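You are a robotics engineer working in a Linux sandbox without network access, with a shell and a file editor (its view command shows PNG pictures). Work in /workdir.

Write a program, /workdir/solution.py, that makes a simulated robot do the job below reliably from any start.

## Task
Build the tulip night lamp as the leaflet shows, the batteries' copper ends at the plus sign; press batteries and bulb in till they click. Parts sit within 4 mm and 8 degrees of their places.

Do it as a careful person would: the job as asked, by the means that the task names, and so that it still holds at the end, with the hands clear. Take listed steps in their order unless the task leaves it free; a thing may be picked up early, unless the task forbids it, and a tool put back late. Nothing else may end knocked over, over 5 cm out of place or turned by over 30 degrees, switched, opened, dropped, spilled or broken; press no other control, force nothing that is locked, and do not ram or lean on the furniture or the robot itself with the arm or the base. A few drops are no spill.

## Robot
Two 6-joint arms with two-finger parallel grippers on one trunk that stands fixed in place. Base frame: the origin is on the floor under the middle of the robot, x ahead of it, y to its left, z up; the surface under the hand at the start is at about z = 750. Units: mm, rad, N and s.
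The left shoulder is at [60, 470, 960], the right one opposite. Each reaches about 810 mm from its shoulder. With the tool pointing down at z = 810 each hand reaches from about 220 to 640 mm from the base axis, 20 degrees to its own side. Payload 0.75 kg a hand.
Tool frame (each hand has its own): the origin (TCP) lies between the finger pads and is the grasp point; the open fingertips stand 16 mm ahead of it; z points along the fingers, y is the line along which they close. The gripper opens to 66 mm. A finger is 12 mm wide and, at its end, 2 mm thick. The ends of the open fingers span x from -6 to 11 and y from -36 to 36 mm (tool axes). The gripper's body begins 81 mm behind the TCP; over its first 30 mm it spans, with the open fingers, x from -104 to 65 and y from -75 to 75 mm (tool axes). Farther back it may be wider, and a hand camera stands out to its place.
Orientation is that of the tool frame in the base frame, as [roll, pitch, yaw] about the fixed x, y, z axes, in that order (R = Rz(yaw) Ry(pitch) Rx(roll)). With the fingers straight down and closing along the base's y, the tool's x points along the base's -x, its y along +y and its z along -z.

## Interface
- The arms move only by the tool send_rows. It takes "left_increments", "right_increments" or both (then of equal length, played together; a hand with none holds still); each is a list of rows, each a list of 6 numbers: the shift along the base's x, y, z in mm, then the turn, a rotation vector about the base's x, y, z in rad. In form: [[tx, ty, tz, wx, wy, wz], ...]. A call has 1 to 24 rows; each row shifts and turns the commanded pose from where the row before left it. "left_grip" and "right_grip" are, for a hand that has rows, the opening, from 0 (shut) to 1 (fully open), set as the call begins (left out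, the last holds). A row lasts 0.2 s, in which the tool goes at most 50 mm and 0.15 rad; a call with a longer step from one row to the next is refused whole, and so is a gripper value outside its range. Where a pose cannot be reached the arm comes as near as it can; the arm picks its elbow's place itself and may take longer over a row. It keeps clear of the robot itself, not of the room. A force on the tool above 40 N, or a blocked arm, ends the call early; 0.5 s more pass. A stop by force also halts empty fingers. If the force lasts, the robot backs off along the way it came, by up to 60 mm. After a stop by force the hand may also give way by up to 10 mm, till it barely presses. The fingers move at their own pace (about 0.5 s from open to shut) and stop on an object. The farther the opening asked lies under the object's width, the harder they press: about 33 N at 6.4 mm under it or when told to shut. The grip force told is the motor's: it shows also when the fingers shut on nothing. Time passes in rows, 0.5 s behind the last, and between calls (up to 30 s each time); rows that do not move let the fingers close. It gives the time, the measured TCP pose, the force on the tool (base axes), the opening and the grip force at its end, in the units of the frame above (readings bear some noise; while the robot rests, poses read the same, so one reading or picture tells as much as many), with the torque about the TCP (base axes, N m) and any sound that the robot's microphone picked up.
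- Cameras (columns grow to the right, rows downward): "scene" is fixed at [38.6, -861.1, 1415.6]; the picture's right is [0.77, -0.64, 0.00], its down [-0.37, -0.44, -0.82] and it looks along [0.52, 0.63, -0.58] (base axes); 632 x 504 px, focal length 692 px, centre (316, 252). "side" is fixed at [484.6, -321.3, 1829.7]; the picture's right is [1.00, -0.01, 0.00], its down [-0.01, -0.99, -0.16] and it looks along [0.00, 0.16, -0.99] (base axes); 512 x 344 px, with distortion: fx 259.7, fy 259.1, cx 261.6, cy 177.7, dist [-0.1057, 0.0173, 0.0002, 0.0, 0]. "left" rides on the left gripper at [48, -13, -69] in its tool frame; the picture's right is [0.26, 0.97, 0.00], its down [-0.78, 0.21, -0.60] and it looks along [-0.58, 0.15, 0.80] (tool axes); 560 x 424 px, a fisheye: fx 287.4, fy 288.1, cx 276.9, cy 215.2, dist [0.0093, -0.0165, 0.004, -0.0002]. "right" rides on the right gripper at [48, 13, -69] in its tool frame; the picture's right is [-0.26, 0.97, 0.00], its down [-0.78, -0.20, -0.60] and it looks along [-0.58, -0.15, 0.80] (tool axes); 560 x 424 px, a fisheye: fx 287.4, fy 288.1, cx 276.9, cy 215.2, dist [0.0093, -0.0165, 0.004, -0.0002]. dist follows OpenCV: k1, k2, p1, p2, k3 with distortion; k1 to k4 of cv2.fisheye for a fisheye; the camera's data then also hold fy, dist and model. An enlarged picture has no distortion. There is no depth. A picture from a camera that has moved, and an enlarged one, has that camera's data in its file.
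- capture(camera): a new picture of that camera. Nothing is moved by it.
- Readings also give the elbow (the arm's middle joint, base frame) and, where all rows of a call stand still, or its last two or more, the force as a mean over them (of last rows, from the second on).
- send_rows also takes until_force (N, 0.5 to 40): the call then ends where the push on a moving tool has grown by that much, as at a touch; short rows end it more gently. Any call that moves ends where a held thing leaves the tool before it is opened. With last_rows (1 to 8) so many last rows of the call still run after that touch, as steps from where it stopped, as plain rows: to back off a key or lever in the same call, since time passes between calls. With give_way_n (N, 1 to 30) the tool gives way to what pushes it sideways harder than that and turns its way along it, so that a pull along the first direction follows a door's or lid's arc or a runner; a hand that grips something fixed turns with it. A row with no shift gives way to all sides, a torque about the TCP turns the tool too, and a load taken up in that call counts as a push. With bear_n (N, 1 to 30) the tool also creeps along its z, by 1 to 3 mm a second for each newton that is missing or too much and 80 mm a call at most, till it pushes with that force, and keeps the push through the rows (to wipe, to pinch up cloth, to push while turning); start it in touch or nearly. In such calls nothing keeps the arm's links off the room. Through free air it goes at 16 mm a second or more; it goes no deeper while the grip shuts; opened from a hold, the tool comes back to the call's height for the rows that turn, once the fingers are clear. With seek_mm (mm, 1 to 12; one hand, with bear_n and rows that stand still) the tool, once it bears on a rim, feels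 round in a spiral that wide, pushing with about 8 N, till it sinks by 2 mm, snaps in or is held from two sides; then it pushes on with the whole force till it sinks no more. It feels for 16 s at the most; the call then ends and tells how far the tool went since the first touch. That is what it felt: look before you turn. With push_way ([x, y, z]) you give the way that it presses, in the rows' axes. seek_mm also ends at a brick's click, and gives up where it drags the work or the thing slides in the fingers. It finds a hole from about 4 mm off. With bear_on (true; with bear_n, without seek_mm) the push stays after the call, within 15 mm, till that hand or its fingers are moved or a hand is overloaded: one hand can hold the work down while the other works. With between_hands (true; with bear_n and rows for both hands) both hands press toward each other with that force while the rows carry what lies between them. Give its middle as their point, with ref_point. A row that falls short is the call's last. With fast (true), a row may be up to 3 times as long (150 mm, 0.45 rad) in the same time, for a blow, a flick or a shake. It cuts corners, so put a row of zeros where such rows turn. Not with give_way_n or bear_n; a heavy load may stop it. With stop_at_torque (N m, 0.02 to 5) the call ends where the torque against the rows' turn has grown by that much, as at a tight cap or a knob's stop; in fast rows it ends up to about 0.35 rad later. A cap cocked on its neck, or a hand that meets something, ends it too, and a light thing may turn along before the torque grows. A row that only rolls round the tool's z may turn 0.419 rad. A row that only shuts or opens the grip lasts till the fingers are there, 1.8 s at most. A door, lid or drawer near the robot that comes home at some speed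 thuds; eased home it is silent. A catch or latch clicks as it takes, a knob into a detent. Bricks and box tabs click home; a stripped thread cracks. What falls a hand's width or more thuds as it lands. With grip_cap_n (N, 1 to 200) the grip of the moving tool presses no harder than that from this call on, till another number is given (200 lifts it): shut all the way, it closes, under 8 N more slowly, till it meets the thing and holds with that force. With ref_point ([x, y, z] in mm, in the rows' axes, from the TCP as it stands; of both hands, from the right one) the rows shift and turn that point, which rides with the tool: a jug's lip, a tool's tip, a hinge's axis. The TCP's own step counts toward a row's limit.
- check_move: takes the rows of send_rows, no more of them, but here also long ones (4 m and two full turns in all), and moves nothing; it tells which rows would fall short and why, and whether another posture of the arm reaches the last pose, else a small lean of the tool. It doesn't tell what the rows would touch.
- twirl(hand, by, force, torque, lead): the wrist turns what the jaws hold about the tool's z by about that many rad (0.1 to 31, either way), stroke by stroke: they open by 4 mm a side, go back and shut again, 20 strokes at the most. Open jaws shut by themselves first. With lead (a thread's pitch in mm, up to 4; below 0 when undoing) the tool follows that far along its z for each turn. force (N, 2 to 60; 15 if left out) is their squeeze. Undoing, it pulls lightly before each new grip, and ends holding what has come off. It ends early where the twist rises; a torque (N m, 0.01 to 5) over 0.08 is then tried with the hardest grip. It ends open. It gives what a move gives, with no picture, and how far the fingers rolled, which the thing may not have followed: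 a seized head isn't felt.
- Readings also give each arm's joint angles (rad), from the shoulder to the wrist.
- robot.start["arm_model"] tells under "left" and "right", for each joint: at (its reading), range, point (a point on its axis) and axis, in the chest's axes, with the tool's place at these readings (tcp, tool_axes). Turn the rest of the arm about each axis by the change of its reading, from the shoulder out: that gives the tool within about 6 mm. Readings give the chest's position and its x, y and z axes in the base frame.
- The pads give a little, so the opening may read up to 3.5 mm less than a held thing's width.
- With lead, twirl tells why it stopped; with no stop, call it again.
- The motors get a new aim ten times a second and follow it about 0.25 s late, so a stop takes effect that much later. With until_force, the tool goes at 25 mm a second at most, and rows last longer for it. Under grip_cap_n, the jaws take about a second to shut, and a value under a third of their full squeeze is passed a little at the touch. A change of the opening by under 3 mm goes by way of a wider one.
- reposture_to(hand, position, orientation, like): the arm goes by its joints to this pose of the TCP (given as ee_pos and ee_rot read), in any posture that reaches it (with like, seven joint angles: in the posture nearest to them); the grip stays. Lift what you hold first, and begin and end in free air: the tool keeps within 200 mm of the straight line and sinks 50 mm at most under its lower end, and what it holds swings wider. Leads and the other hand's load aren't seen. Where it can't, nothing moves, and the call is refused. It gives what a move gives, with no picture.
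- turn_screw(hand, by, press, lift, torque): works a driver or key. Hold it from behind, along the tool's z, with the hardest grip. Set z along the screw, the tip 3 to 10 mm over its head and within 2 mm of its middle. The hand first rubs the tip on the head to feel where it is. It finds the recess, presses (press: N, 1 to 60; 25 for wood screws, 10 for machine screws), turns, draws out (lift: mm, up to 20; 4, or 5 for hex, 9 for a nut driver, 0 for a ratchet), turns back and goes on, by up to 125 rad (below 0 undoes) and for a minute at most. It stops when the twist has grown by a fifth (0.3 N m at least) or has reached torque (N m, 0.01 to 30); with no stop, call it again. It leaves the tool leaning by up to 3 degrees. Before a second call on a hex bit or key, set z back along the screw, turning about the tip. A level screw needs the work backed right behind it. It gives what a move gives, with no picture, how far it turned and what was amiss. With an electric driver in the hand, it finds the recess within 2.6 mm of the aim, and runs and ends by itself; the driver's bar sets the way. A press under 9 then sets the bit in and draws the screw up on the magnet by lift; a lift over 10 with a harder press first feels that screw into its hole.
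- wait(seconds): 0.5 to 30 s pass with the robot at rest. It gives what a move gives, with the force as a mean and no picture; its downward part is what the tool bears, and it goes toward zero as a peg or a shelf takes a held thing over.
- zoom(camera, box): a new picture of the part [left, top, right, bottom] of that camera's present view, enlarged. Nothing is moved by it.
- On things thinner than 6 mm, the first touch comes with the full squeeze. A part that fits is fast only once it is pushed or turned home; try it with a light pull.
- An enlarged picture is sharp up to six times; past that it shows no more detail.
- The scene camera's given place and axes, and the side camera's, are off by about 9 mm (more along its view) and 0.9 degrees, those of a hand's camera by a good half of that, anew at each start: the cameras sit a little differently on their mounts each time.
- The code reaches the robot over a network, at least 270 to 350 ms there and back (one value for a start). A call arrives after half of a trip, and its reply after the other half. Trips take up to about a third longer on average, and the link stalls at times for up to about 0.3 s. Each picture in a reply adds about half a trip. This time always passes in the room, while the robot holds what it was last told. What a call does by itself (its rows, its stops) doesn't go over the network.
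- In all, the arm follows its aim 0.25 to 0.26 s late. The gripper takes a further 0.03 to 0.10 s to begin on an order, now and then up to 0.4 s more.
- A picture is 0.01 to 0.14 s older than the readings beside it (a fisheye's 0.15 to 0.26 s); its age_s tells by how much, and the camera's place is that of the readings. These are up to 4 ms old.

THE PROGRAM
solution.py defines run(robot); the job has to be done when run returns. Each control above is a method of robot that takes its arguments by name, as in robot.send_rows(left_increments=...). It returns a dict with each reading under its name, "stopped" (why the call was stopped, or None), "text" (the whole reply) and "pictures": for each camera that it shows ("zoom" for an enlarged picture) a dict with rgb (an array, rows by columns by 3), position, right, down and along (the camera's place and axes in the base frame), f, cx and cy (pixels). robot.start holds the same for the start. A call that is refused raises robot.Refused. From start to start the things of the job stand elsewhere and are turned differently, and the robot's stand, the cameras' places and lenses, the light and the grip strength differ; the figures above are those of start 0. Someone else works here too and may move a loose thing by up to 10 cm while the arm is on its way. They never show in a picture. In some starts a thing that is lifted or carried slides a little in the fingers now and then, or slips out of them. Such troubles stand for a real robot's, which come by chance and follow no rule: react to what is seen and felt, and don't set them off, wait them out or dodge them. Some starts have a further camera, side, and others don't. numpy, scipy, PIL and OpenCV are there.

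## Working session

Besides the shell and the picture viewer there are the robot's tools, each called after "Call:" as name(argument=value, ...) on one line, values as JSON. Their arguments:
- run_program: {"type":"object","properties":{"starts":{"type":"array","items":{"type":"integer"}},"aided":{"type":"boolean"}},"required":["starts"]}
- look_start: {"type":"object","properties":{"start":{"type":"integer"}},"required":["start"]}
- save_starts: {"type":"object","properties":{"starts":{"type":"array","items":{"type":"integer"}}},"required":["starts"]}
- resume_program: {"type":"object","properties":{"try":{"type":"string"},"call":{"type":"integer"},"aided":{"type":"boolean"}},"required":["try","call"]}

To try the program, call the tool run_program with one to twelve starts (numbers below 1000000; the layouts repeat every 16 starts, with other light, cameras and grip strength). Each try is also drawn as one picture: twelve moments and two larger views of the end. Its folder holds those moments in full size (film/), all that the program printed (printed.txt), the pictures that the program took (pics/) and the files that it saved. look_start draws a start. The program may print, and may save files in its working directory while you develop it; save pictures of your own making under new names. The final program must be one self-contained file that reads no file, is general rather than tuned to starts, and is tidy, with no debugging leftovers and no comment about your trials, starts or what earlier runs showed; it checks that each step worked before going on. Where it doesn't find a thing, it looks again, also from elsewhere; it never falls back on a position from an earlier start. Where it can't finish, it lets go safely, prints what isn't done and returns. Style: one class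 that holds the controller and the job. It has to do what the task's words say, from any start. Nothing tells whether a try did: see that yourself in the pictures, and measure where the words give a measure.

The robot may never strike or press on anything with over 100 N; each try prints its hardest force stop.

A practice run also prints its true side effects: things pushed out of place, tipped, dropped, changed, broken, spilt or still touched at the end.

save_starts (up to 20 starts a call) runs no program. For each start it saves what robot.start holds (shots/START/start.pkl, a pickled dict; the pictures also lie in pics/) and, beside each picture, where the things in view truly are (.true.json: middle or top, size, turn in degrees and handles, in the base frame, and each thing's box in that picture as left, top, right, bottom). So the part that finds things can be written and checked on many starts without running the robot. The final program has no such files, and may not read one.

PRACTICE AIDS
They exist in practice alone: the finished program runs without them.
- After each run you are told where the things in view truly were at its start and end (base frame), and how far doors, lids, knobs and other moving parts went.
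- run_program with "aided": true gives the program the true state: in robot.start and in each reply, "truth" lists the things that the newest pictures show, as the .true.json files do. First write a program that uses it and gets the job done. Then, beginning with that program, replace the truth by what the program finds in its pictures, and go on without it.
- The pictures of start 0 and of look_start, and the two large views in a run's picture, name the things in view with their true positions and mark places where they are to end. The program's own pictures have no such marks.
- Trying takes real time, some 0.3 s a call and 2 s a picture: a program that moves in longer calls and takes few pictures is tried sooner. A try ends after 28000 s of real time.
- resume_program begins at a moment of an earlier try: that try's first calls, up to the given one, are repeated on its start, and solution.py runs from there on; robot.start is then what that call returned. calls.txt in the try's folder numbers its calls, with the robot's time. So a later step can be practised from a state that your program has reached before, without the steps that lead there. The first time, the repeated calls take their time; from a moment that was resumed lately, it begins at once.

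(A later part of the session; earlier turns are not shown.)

View /workdir/pics/m.png

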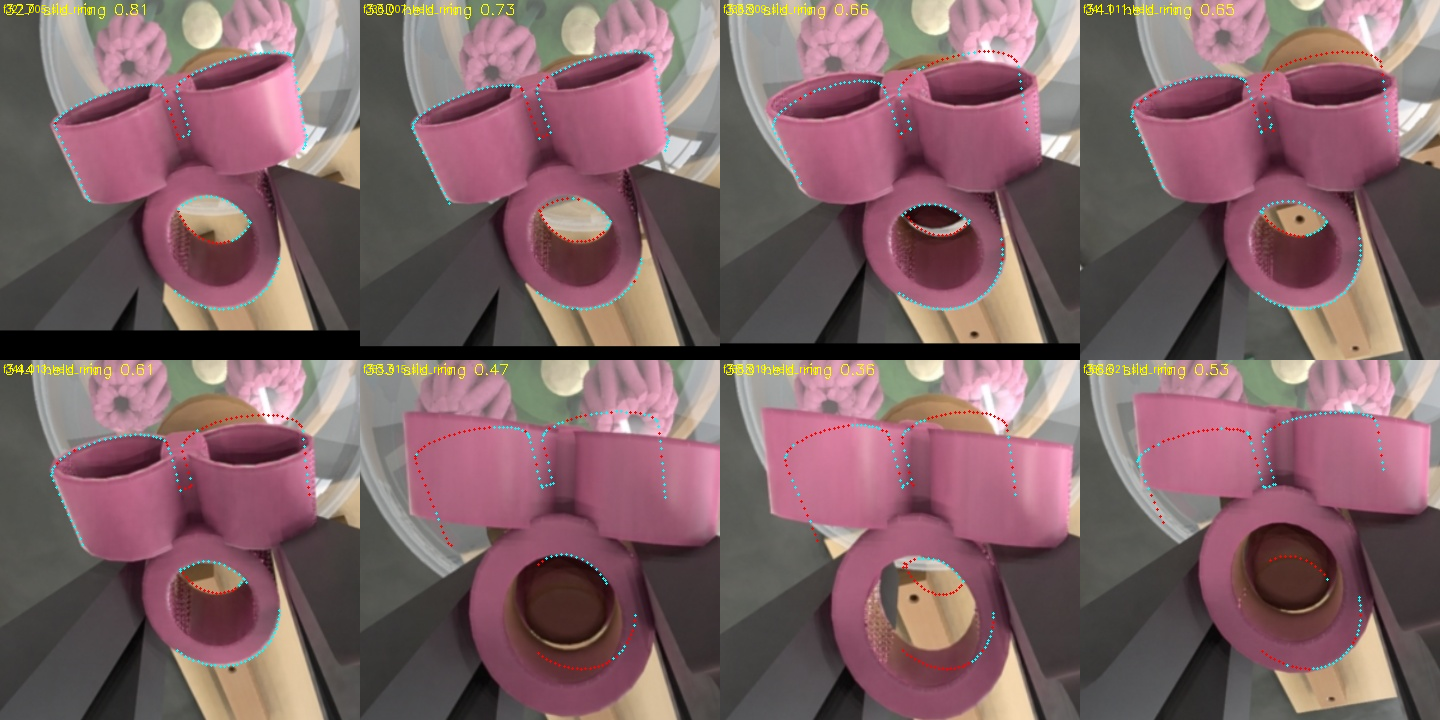

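```bash
cd /workdir; ls; wc -l src/*.py; cat src/f_job.py
```

```text
__pycache__
_a.py
_e.py
a1.py
a10.py
a11.py
a12.py
a13.py
a14.py
a15.py
a16.py
a17.py
a18.py
a19.py
a2.py
a20.py
a21.py
a22.py
a23.py
a3.py
a4.py
a5.py
a6.py
a7.py
a8.py
a9.py
b1.py
b10.py
b11.py
b12.py
b13.py
b14.py
b15.py
b16.py
b17.py
b2.py
b3.py
b4.py
b5.py
b6.py
b7.py
b8.py
b9.py
bench.py
build.py
dev.py
e1.py
e2.py
e25.py
e26.py
e28.py
e29.py
e3.py
e30.py
e31.py
e32.py
e4.py
e5.py
e6.py
ed.py
fit0.py
g1.py
g2.py
g3.py
g4.py
geo.py
kin.py
l1.py
mont.py
moved.py
pg.py
pics
q1.py
r1.py
r2.py
ringtest.py
runs
s75.py
scene.py
seg.py
shots
solution.py
src
src_023
src_024
src_025
src_027
src_028
src_v0
start0
t1.py
t2.py
t3.py
t4.py
t5.py
t6.py
t7.py
t8.py
tools_list.py
trace.py
v1.py
vb.py
vis0.py
x1.py
x2.py
x_drop.py
x_ring.py
x_ring2.py
x_ring3.py
x_stock.py
  163 src/a_base.py
  134 src/b_solid.py
  139 src/c_parts.py
  310 src/d_vision.py
  170 src/e_reach.py
  968 src/f_job.py
    8 src/g_run.py
 1892 total

# ---------------------------------------------------------------- the job

ERROR_SPREADS = np.array([.012, .012, .012, .05, .05, .05, 4, 4, 4, .01, .01, .01, 5, 5, 1.5])
STOCK = {'tulip': 3, 'deck': 1, 'dome': 1, 'battery': 2, 'bulb': 1, 'ring': 1}
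LOOKOUTS = {'left': (260, 70), 'right': (-520, -330, -140)}
LEAFLET_PLACES = [shifted(spin(yaw), (x, y, TABLE))
                  for x, y, yaw in product(range(760, 470, -10), range(-360, 361, 20), (-.2, -.1, 0, .1, .2))]
SURE, FAIR, GONE = .68, .55, .25
FELT = .45
RECKLESS = 90
ON_TABLE = [4, 4, 3, .007, .007, .015]
LOOSE = [6, 6, 6, .1, .1, .15]
IN_HAND = [1.3, .8, 4, .04, .1, .04]


def new_thing(kind, T):
    return Record(kind=kind, shape=SHAPES[kind], T=T, seat=T, views=[], failures=[])


def middle_of(thing):
    return apply(thing.T, thing.shape.middle)


def grounded(shape, T):
    """The pose shifted so that the shape's middle is over the origin and its lowest point level with it."""
    return shifted(T, -np.r_[apply(T, shape.middle)[:2], apply(T, shape.hull)[:, 2].min()])


def resting(thing):
    """The ways a part may next rest on a level surface at the origin; only an overturned ring has more than one."""
    rests = [rest for rest, _ in thing.shape.rests]
    rests = rests[:1] if len(rests) == 1 or thing.kind == 'ring' and thing.T[2, 2] > -.4 else rests[:0:-1]
    return [grounded(thing.shape, np.eye(4) if rest[2, 2] > .9 else rest) for rest in rests]


def slipped(stopped):
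    return 'left the tool' in str(stopped)


def misplacement(shape, T, seat):
    """How far, in mm and degrees, a part at T is from a seat."""
    off = inv(seat) @ T
    turn = 0 if shape.turns == ROUND else abs(wrap(yaw_of(off), 2 * np.pi / shape.turns))
    return norm(off[:3, 3]), np.degrees(max(angle(off[:3, 2], Z), turn))


def sits(thing, seat):
    shift, turn = misplacement(thing.shape, thing.T, seat)
    return shift < (2 if HANDLING[thing.kind].push else 4) and turn < (7 if thing.shape.turns == ROUND else 5.5)


class LampBuilder:
    """Moves the arms, keeps track of the things on the table and builds the lamp."""

    def __init__(self, robot):
        self.robot = robot
        self.arms = [Record(name=hand, shoulder=SHOULDERS[hand], slack=np.zeros(6), error=np.zeros(15), load=None,
                            lag=np.zeros(6), parked=False) for hand in ('right', 'left')]
        self.things = [new_thing('stand', np.eye(4)), new_thing('unseen', np.eye(4))]
        self.lamp, self.sightings, self.discord, self.clicked = [], [], 0, False
        self.floor = 945.
        self.random = np.random.default_rng(0)
        self.read(robot.start)
        for arm, other in zip(self.arms, self.arms[::-1]):
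            picture = robot.start['pictures'][arm.name]
            arm.other, arm.lens, arm.size = other, lens_of(picture), picture['rgb'].shape[:2]
            arm.mount, arm.gains = inv(self.tool(arm)) @ camera_of(picture), colour_gains(picture['rgb'])

    # ------------------------------------------------------------ moving

    def read(self, reply):
        self.reply = reply
        self.clicked |= any(sound in str(reply.get('heard')) for sound in ('click', 'snap'))
        for arm in self.arms:
            arm.q, arm.gap = joints_read(arm.name, reply), reply[arm.name + '_finger_gap']
            arm.push, arm.squeeze = reply[arm.name + '_force'][2], reply[arm.name + '_grip_force']

    def joints(self, arm):
        return arm.q + arm.error[:6]

    def tool(self, arm):
        return forward(arm.shoulder, self.joints(arm))

    def mount(self, arm):
        return arm.mount @ twist(arm.error[6:12])

    def send(self, arm, rows, gap=None, **options):
        """Plays rows on one arm, and sets its opening; gives the reason if they were stopped.

        The robot may report a lightly pinched part as gone while it is still held; the next look settles that.
        """
        if gap is not None:
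            options[arm.name + '_grip'] = float(np.clip(gap / OPEN, 0, 1))
        arm.parked, start = False, self.tool(arm)
        for first in range(0, len(rows), 24):
            options[arm.name + '_increments'] = np.round(rows[first:first + 24], 5).tolist()
            self.read(self.robot.send_rows(**options))
            self.trace('send', arm, rows)
            stopped, options = self.reply['stopped'], {}
            if arm.load and (arm.gap < 3 or slipped(stopped) and not HANDLING[arm.load.kind].shut):
                self.lose(arm)
            if stopped:
                arm.slack, arm.lag = np.zeros((2, 6))
                return stopped
        arm.lag = arm.lag + np.sum(rows, 0) - step_between(start, self.tool(arm))
        return None

    def follow(self, arm, path, gap=None):
        """Runs through joint angles; each joint's aim leads by its dead band, so that it does not stick."""
        q, rows = self.joints(arm), []
        aim = forward(arm.shoulder, q + arm.slack)
        for goal in path:
            moves = abs(goal - q) > 1.5e-3
            arm.slack = np.where(moves, np.sign(goal - q) * dead_band(arm.shoulder, goal), arm.slack)
            q, before = np.where(moves, goal, q), aim
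            aim = forward(arm.shoulder, q + arm.slack)
            row = step_between(before, aim)
            count = int(max(norm(row[:3]) / 48, norm(row[3:]) / .145)) + 1
            rows += [row / count] * count
        stopped = self.send(arm, rows + [np.zeros(6)], gap)
        if slipped(stopped) and arm.load and path:
            return self.follow(arm, path[norm(path - self.joints(arm), axis=1).argmin() + 1:])
        return stopped

    def line(self, arm, poses, step=10.):
        """Joint angles that take the tool along straight lines through the poses."""
        path = []
        for start, goal in zip(poses, poses[1:]):
            count = int(norm(step_between(start, goal) * [1, 1, 1, 200, 200, 200]) / step) + 1
            path += [inverse(arm.shoulder, between(start, goal, k / count)) for k in range(1, count + 1)]
        return path

    def rise(self, arm, height):
        start = self.tool(arm)
        return self.follow(arm, self.line(arm, [start, shifted(start, Z * height)]))

    def nudge(self, arm, shift):
        """Shifts the tool without turning it, which the arm does most finely."""
        count = int(norm(shift) / 6) + 1
        stopped = self.send(arm, [np.r_[shift / count, 0, 0, 0]] * count + [np.zeros(6)])
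        return None if slipped(stopped) and arm.load else stopped

    def glide(self, arm, goal, point, within):
        """Comes down on a slant until a point that rides with the tool is over the place where the goal puts it.

        A joint that turns back sticks at first, so a goal that has been passed is flown at anew.
        """
        if strain(arm.shoulder, goal, .07) == np.inf:
            return False
        rates, way = slant(arm.shoulder, goal)
        for attempt in range(12):
            now, allowed = self.tool(arm), within * (1 + attempt / 8)
            shift = apply(goal, point) - apply(now, point)
            ahead = (inverse(arm.shoulder, shifted(now, shift - 1.5 * Z)) - self.joints(arm))[:3] / rates
            skewed = norm(step_between(now, goal)[3:]) > .026 + .003 * attempt
            if np.hypot(*shift[:2]) < allowed and -5 < shift[2] < 3 and not skewed:
                return True
            if skewed or ahead.min() < -2 * within:
                poses = [now, shifted(goal, -np.clip(ahead.max(), 20, 30) * way), shifted(goal, -8 * way)]
                stopped = self.follow(arm, self.line(arm, poses, 7))
            else:
                short = np.clip(.35 * ahead.min(), 0, 4) if norm(shift) > 5 else 0
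                stopped = self.nudge(arm, shift - way * short)
            if stopped or arm.push > 9:
                break
        return False

    def sink(self, arm, goal, point, step, force=5):
        """Goes straight down to the goal in steps; gives the height above it at which something held it up."""
        arm.lag, self.clicked = np.zeros(6), False
        left = whole = apply(goal, point) - apply(self.tool(arm), point)
        for _ in range(int(abs(whole[2]) / step) + 5):
            drop = -left[2] / np.ceil(max(-left[2], .1) / step)
            behind = .2 * min(0, whole[2] - left[2] + 30) - arm.lag[2]
            if drop < .7 or behind > (4 if arm.push > force else 13) or self.clicked:
                break
            stopped = self.nudge(arm, np.r_[np.clip(left[:2], -.25 * drop, .25 * drop), -drop])
            left = apply(goal, point) - apply(self.tool(arm), point)
            if stopped:
                break
        return -left[2]

    def relax(self, arm):
        """Takes back the push that has built up since the tool began to sink."""
        if arm.lag[2] < -1.5:
            self.send(arm, [-arm.lag / 3] * 3)

    def balls(self, arm, gap=None):
        """Balls that fill the gripper, at its opening or the given one, and its load."""
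        balls = gripper(arm.name, round(gap or arm.gap))
        if arm.load is None:
            return balls
        skin = apply(arm.held, arm.load.shape.skin)
        return np.vstack([balls, np.c_[skin, np.ones(len(skin))]])

    def besides(self, *things):
        """Everything that stands on the table but these."""
        skip = things + tuple(arm.load for arm in self.arms)
        return [thing for thing in self.things if all(thing is not other for other in skip)]

    def clearance(self, arm, tools, gap=None):
        """For each tool pose, the least gap between the arm with its load and everything else."""
        own = arm_balls(arm.shoulder, tools, self.balls(arm, gap))
        theirs = arm_balls(arm.other.shoulder, self.tool(arm.other)[None], self.balls(arm.other))[0]
        large, theirs = own[:, own[0, :, 3] > 8, None], theirs[theirs[:, 3] > 8]
        apart = norm(large[..., :3] - theirs[:, :3], axis=3) - large[..., 3] - theirs[:, 3]
        return np.minimum(room(own, self.besides(), self.floor).min(1), apart.min((1, 2)) - 25)

    def raised(self, arm, T, level):
        """The tool's pose lifted to a level, and drawn in as far as that takes."""
        inward = unit((arm.shoulder - T[:3, 3]) * (1, 1, 0))
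        poses = np.array([shifted(T, Z * max(0, level - T[2, 3]) + inward * back) for back in range(0, 200, 10)])
        return poses[np.argmax(strain(arm.shoulder, poses) < np.inf)]

    def unfold(self, arm):
        """Bends an elbow that is stretched past straight, which rows cannot do."""
        now = self.tool(arm)
        nearer = shifted(now, 50 * unit((arm.shoulder - now[:3, 3]) * (1, 1, 0)))
        q = inverse(arm.shoulder, self.raised(arm, nearer, now[2, 3] + 20)) - arm.error[:6]
        goal = forward(SHOULDERS[arm.name], q)
        self.read(self.robot.reposture_to(hand=arm.name, position=goal[:3, 3].tolist(),
                                          orientation=Rotation.from_matrix(goal[:3, :3]).as_euler('xyz').tolist(),
                                          like=np.insert(q * JOINT_SIGNS[arm.name], 2, 0).tolist()))
        self.trace('unfolded', arm.q, q)
        arm.slack = np.zeros(6)

    def travel(self, arm, goal, then=(), gap=None):
        """Goes to a pose through free air, by the lowest way that keeps clear, and then along a path."""
        for _ in range(3):
            if arm.q[2] < LOWEST[2]:
                self.unfold(arm)
        ends, routes = np.array([self.tool(arm), goal]), []
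        at_ends = self.clearance(arm, ends, gap)
        for level in range(790, 1200, 25):
            vias = np.array([ends[0], self.raised(arm, ends[0], level), self.raised(arm, goal, level), goal])
            vias = np.clip(inverse(arm.shoulder, vias), LOWEST - .1, HIGHEST + .1)
            path = sweep(arm.shoulder, vias, 28 if arm.load else 40) + [vias[-1]]
            tools = np.array([forward(arm.shoulder, q) for q in path])
            away = norm(tools[:, None, :3, 3] - ends[:, :3, 3], axis=2)
            wanted = np.minimum(25, (at_ends - 2 + .15 * away).min(1))
            routes.append((min(0, (self.clearance(arm, tools, gap) - wanted).min()), -level, path))
            if routes[-1][0] == 0:
                break
        return self.follow(arm, max(routes)[2] + list(then), gap)

    def fly_in(self, arm, goal, height, gap=None):
        """Travels to a height over the goal and starts down the slant toward it."""
        way = slant(arm.shoulder, goal)[1]
        poses = [shifted(goal, -24 * way + Z * max(0, height - 24)), shifted(goal, -24 * way), shifted(goal, -13 * way)]
        return self.travel(arm, poses[0], self.line(arm, poses, 14), gap)

    def park(self, arm):
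        if not arm.parked:
            self.travel(arm, pose(DOWN, (290, arm.shoulder[1] * .92, 1075)))
            arm.parked = True

    # ------------------------------------------------------------ looking

    def look(self, arm, points=None, margin=0.):
        """A view from a hand's camera: the whole of it, or enlarged on some points and a margin around them."""
        view = Record(arm=arm, q=arm.q, lens=arm.lens, T=self.tool(arm) @ self.mount(arm), tints={},
                      mask=finger_mask(arm.lens, self.mount(arm), arm.gap, arm.size))
        if points is None:
            picture = self.robot.capture(camera=arm.name)['pictures'][arm.name]
        else:
            size = np.array(arm.size[::-1])
            pixels = np.clip(pixels_of(view, points), 0, size)
            spare = arm.lens.f[0] * margin / norm(points.mean(0) - view.T[:3, 3])
            half = np.clip(np.ptp(pixels, axis=0).max() / 2 + spare, 46, 180)
            centre = np.clip((pixels.min(0) + pixels.max(0)) / 2, half, size - half)
            corners = [int(c) for c in np.r_[centre - half, centre + half]]
            picture = self.robot.zoom(camera=arm.name, box=corners)['pictures']['zoom']
            view.lens = lens_of(picture)
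            grid = np.stack(np.meshgrid(*(np.arange(n) for n in picture['rgb'].shape[1::-1])), -1)
            view.mask = sample(view.mask, project(arm.lens, rays_of(view, grid) @ view.T[:3, :3]))
< truncated lines 397-807 >
...is[2]
            self.send(arm, [np.r_[0, 0, 0, axis * turn / 6]] * 6 + [np.zeros(6)])
        self.let_go(arm, thing, plan.hold.gap)
        thing.failures.append(plan)
        return self.clicked

    def push_home(self, ring, dome, seat):
        """Pushes down a ring that hangs on the knob, with a fingertip on either side where it is neither high nor low."""
        options = [(strain(arm.shoulder, shifted(T, 30 * Z)) + hold.cost + 15 * abs(T[:3, 1] @ ring.T[:3, 2]), arm, hold)
                   for arm, hold in product(self.arms, STRADDLES) for T in [dome.T @ seat @ hold.T]]
        _, arm, hold = min(options, key=lambda option: option[0])
        tips = apply(inv(hold.T), hold.point)
        self.park(arm.other)
        self.fly_in(arm, shifted(dome.T @ seat @ hold.T, 24 * Z), 30, hold.gap)
        seen = self.track(self.look_at(arm, [ring, dome], 8), dome, 4)
        if seen and self.glide(arm, shifted(dome.T @ seat @ hold.T, 24 * Z), tips, 1.):
            left = self.sink(arm, dome.T @ seat @ hold.T, tips, 6, 12)
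            self.trace('pushed', left)
            self.relax(arm)
            ring.T = dome.T @ seat
        self.rise(arm, 45)

    def lift(self, arm, bases):
        """Lifts the part in the hand, and puts it back if one of the bases on which it stood comes along.

        A standing tulip is first set upright, or it would jam in its hole.
        """
        start, T = self.tool(arm), self.tool(arm) @ arm.held
        upright = swung(start, apply(T, Z * 10), np.cross(T[:3, 2], Z) * (arm.load.kind == 'tulip' and T[2, 2] > .9))
        self.follow(arm, self.line(arm, [start, upright, shifted(upright, Z * 45)]))
        if arm.load and bases:
            self.hiding()
            view = self.look_at(arm, [arm.load], 10)
            if any(self.track(view, base, 5) is False for base in bases):
                self.follow(arm, self.line(arm, [self.tool(arm), upright]))
                self.lose(arm)

    def lose(self, arm):
        """Notes that the part has left the hand; it is taken to be on its seat if that is near, else on the table."""
        if arm.load is None:
            return
        thing, arm.load = arm.load, None
        thing.T = self.tool(arm) @ arm.held
        if norm((thing.T - thing.seat)[:2, 3]) < 45:
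            thing.T = thing.seat
        else:
            thing.T = shifted(grounded(thing.shape, thing.T), np.r_[middle_of(thing)[:2], TABLE])
        self.trace('lost', thing.kind, thing.T[:3, 3])

    def measure(self, arm, hold, view):
        """Measures the part in the hand; tells whether it was recognised.

        If its outline fits badly, it is sought as if it had slid or swung between the fingers. It has to fit
        better if the fingers do not feel it.
        """
        thing, shape = arm.load, arm.load.shape
        others = self.hiding(thing)
        if HANDLING[thing.kind].soft:
            shape = squashed(shape, arm.held[1, :3], np.clip(arm.gap / hold.width, .4, 1))
        pinch, across = apply(thing.T, hold.point), self.tool(arm)[:3, 1]
        pivot = pose(frame(arm.held[2, :3] - thing.T[2, :3], arm.held[0, :3]), hold.point)
        results = [fit([view], shape, thing.T, 4, IN_HAND, others, pivot)]
        if results[0].share < .85:
            starts = [shifted(swung(thing.T, pinch, across * a), Z * z) for a in (-.06, .06) for z in (-6, 0, 6)]
            results += [fit([view], shape, T, 5, IN_HAND, others, pivot) for T in starts]
        if max(result.share for result in results) < SURE:
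            starts = search(view, shape, [swung(thing.T, pinch, across * a) for a in np.arange(-8, 9) * .08], 9, 3)
            results += [fit([view], shape, T, 4, LOOSE, others, pivot) for T in starts]
        result = max(results, key=lambda r: r.share + r.even + .14 * (r is results[0]))
        self.trace('fit', 'held' if result is results[0] else 'slid', thing, result)
        recognised = result.share > (.5 if arm.squeeze > FELT else SURE)
        if recognised:
            thing.T = onto_stem_end(view, result.T, pinch, others) if thing.kind == 'tulip' else result.T
            arm.held = inv(self.tool(arm)) @ thing.T
            self.trace('tip', thing.T[:3, 3] - result.T[:3, 3])
        return recognised

    def aim(self, arm, hold, anchor=None, error=2.5):
        """Looks at the part in the hand and at the anchor below it; tells whether both are where they should be.

        An anchor that is hard to see is trusted, and one that is gone is sought with the free hand. A part that
        is neither seen nor felt is lost.
        """
        if arm.load is None:
            return False
        self.hiding()
        view = self.look_at(arm, [arm.load] + [anchor] * bool(anchor), 8)
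        if anchor and self.track(view, anchor, error) is False:
            self.rise(arm, HANDLING[arm.load.kind].hover)
            self.find_lamp(arm)
            return False
        measured = self.measure(arm, hold, view)
        if not measured and arm.squeeze < FELT:
            self.lose(arm)
        return measured

    def press(self, arm, point, most):
        """Presses down at a point that rides with the tool, harder and harder until it clicks."""
        J = jacobian(arm.shoulder, self.joints(arm), apply(self.tool(arm), point))
        row = jacobian(arm.shoulder, self.joints(arm)) @ (J.T @ np.r_[-2.5 * Z, 0, 0, 0] / STIFFNESS)
        for _ in range(0, most, 5):
            if self.clicked or self.send(arm, [row, row, np.zeros(6)]):
                break

    def place(self, thing, plan, anchor):
        """Carries the part in the hand to its goal and lets go; tells whether it got there, else lays it down.

        The goal is a seat on the anchor or, with no anchor, a spot on the table.
        """
        arm, hold, style = plan.arm, plan.hold, HANDLING[thing.kind]
        seat = inv(anchor.T) @ plan.goal if anchor else plan.goal

        def goal(height):
            return shifted((anchor.T @ seat if anchor else seat) @ inv(arm.held), Z * height)

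        def lead():
            return apply(arm.held, np.zeros(3) if anchor else thing.shape.middle)

        def entered():
            return apply(self.tool(arm), lead())[2] < apply(goal(style.entry - 5), lead())[2]

        def over_spot():
            stopped = self.fly_in(arm, goal(style.entry), 30)
            self.aim(arm, hold)
            return not stopped and arm.load and self.glide(arm, goal(style.entry), lead(), 3)

        def over_seat():
            top = style.mouth or style.entry
            if self.fly_in(arm, goal(top), style.hover - top) or not self.aim(arm, hold, anchor, 5):
                return False
            if style.mouth and not (self.glide(arm, goal(top), lead(), 3)
                                    and self.sink(arm, goal(style.entry + 20), lead(), 16) < 3
                                    and self.aim(arm, hold, anchor, 4)):
                return False
            return (self.glide(arm, goal(style.entry + 7), lead(), 3) and self.aim(arm, hold, anchor)
                    and self.glide(arm, goal(style.entry), lead(), style.within))

        def threaded():
            """Eases a ring onto the knob; if its rim catches, the seat is shifted toward the side that rises."""
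            if not (self.aim(arm, hold, anchor) and self.glide(arm, goal(style.entry), lead(), 1.3 * style.within)):
                return False
            for height in (style.catch + 2, style.catch - 2):
                self.sink(arm, goal(height), lead(), 4)
                if not self.aim(arm, hold, anchor):
                    return False
                off = inv(anchor.T @ seat) @ self.tool(arm) @ arm.held
                self.trace('stage', height, off[:3, 3], 57.3 * off[:2, 2])
                if norm(off[:2, 2]) > .12:
                    seat[:3, 3] -= seat[:3, :2] @ unit(off[:2, 2])
                    return False
            return True

        for attempt in range(5 if anchor else 3):
            if over_seat() and (not style.catch or threaded()) if anchor else over_spot():
                left = self.sink(arm, goal(style.stop), lead(), 6) + style.stop
                self.trace('sunk', left)
                if anchor and style.push and (entered() or self.aim(arm, hold, anchor) and entered()):
                    self.press(arm, lead(), style.push)
                self.relax(arm)
                known = self.clicked or self.aim(arm, hold, anchor) or arm.load and not anchor
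                shift, turn = misplacement(thing.shape, self.tool(arm) @ arm.held, goal(0) @ arm.held)
                self.trace('seated', known, shift, turn, self.clicked)
                allowed = 6 if not anchor else 1.5 if style.push else max(4, 4 + style.stop)
                if self.clicked or known and turn < 10 and shift < allowed or anchor and shift < style.catch:
                    self.let_go(arm, thing, hold.gap)
                    return True
            self.rise(arm, max(0, goal(style.hover)[2, 3] - self.tool(arm)[2, 3]))
            if arm.load is None:
                return False
            if anchor and attempt == 2:
                self.find_lamp(arm)
        thing.failures.append(plan)
        self.set_down(arm)
        return False

    def let_go(self, arm, thing, gap):
        arm.load, thing.T = None, self.tool(arm) @ arm.held
        self.send(arm, np.zeros((4, 6)), gap)
        self.rise(arm, HANDLING[thing.kind].reach_in + 25)

    def set_down(self, arm):
        """Lays the part in the hand on a free spot, the way it rests there if the hold allows that, and lets go."""
        thing, now = arm.load, grounded(arm.load.shape, self.tool(arm) @ arm.held)
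        at_rest = [via @ turn for via in self.stopovers(thing) for turn in spins(thing.shape.turns)]
        as_is = [shifted(turn @ now, spot) for spot in self.free_spots(thing) for turn in spins(6)]
        tools = np.array(at_rest + as_is) @ inv(arm.held)
        gaps = room(arm_balls(arm.shoulder, tools, gripper(arm.name, round(arm.gap) + 10)), self.besides()).min(1)
        costs = strain(arm.shoulder, tools) - np.minimum(gaps, 2) + 9 * (abs(tools[:, 2, 1]) > .45)
        costs[len(at_rest):] += 6
        goal, lead = tools[costs.argmin()], apply(arm.held, thing.shape.middle)
        self.fly_in(arm, shifted(goal, 12 * Z), 40)
        self.sink(arm, shifted(goal, -12 * Z), lead, 5)
        self.relax(arm)
        self.let_go(arm, thing, min(OPEN, arm.gap + 24))

    def install(self, thing, anchor, seat):
        """Brings a part to its seat, given in the anchor's frame, and checks that it sits there."""
        for _ in range(12):
            thing.seat = anchor.T @ seat
            self.find(thing)
            if sits(thing, anchor.T @ seat) or self.advance(thing, anchor, seat):
                thing.views = []
                return self.lamp.append(thing)
        raise RuntimeError(f'the {thing.kind} is not in its place')

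    def advance(self, thing, anchor, seat):
        """Makes the next move that takes a part toward its seat; tells whether it is known to be there."""
        style, off = HANDLING[thing.kind], thing.T[:3, 3] - apply(anchor.T, seat[:3, 3])
        hangs = norm(off[:2]) < 8 and off[2] > 1 and thing.T[2, 2] > .92
        if hangs and 3 < off[2] < style.catch + 3:
            self.push_home(thing, anchor, seat)
            return False
        plan = self.choose(thing, anchor.T @ seat)
        self.trace('plan', thing, plan)
        if plan.cost > RECKLESS:
            raise RuntimeError(f'the {thing.kind} cannot be reached safely')
        shift, turn = misplacement(thing.shape, thing.T, plan.goal)
        if hangs and style.push and shift < style.entry - 5 or thing.shape.turns != ROUND and shift < 3 and turn < 25:
            return self.set_right(thing, plan)
        moved = self.pick(thing, plan) and self.place(thing, plan, anchor if plan.final else None)
        return moved and plan.final and self.check(plan.arm, thing, anchor, seat)

    def check(self, arm, thing, anchor, seat):
        """Whether a part that was just let go has clicked, or is seen on its seat."""
        thing.T = anchor.T @ seat
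        view = self.look_at(arm, [thing, anchor], 8)
        anchored = self.track(view, anchor, 6) is not False
        thing.T = anchor.T @ seat
        seen = self.clicked or anchored and self.track(view, thing, 4)
        self.trace('checked', seen, *misplacement(thing.shape, thing.T, anchor.T @ seat))
        return seen and sits(thing, anchor.T @ seat)

    def make_room(self, thing, goal, coming):
        """Moves a part elsewhere if it could hardly be taken once a thing that is yet to come stands there."""
        for _ in range(3):
            taking = self.ease(thing, thing.T, HANDLING[thing.kind].reach_in + 25)
            self.things.append(coming)
            later = self.ease(thing, thing.T, HANDLING[thing.kind].reach_in + 25)
            cramped = min(way.cost for way in later) > min(way.cost for way in taking) + 3
            plan = cramped and self.choose(thing, goal, taking)
            self.things.pop()
            if not plan or plan.final:
                return
            if thing.views and self.pick(thing, plan) and self.place(thing, plan, None):
                return
            self.find(thing)

    # ------------------------------------------------------------ the leaflet's steps

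    def loose(self, kind):
        """The part of a kind that is farthest from the foot and not yet in the lamp."""
        parts = [thing for thing in self.of_kind(kind) if not self.built(thing)]
        return max(parts, key=lambda thing: norm(middle_of(thing) - middle_of(self.foot)))

    def build(self):
        self.take_stock()
        for y in (-21, 21):
            self.install(self.loose('battery'), self.foot, pose(frame(X, Z), (0, y, 19.2)))
        deck, dome, ring = (self.loose(kind) for kind in ('deck', 'dome', 'ring'))
        self.install(deck, self.foot, pose(p=Z * 30))
        self.foot.kind, self.foot.shape = 'lamp', SHAPES['lamp']
        self.install(self.loose('bulb'), deck, pose(p=Z * 10))
        for hole in sorted(DECK_HOLES, key=lambda hole: -norm(apply(deck.T, hole) - SHOULDERS['right'])):
            self.install(self.loose('tulip'), deck, pose(p=hole + Z * 6))
        coming = new_thing('dome', self.foot.T @ pose(p=Z * 34.7))
        self.make_room(ring, coming.T @ pose(p=Z * 143), coming)
        self.install(dome, self.foot, pose(p=Z * 34.7))
        dome.T = pose(frame(dome.T[:3, 2], self.foot.T[:3, 0]), dome.T[:3, 3])
        self.install(ring, dome, pose(p=Z * 143))

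    def retire(self):
        """Sets down whatever is still held, and takes the hands away."""
        for arm in self.arms:
            if arm.load:
                self.set_down(arm)
            self.park(arm)

    def undone(self):
        return [kind for kind, count in STOCK.items() if sum(part.kind == kind for part in self.lamp) < count]

    def trace(self, *what):
        pass
```

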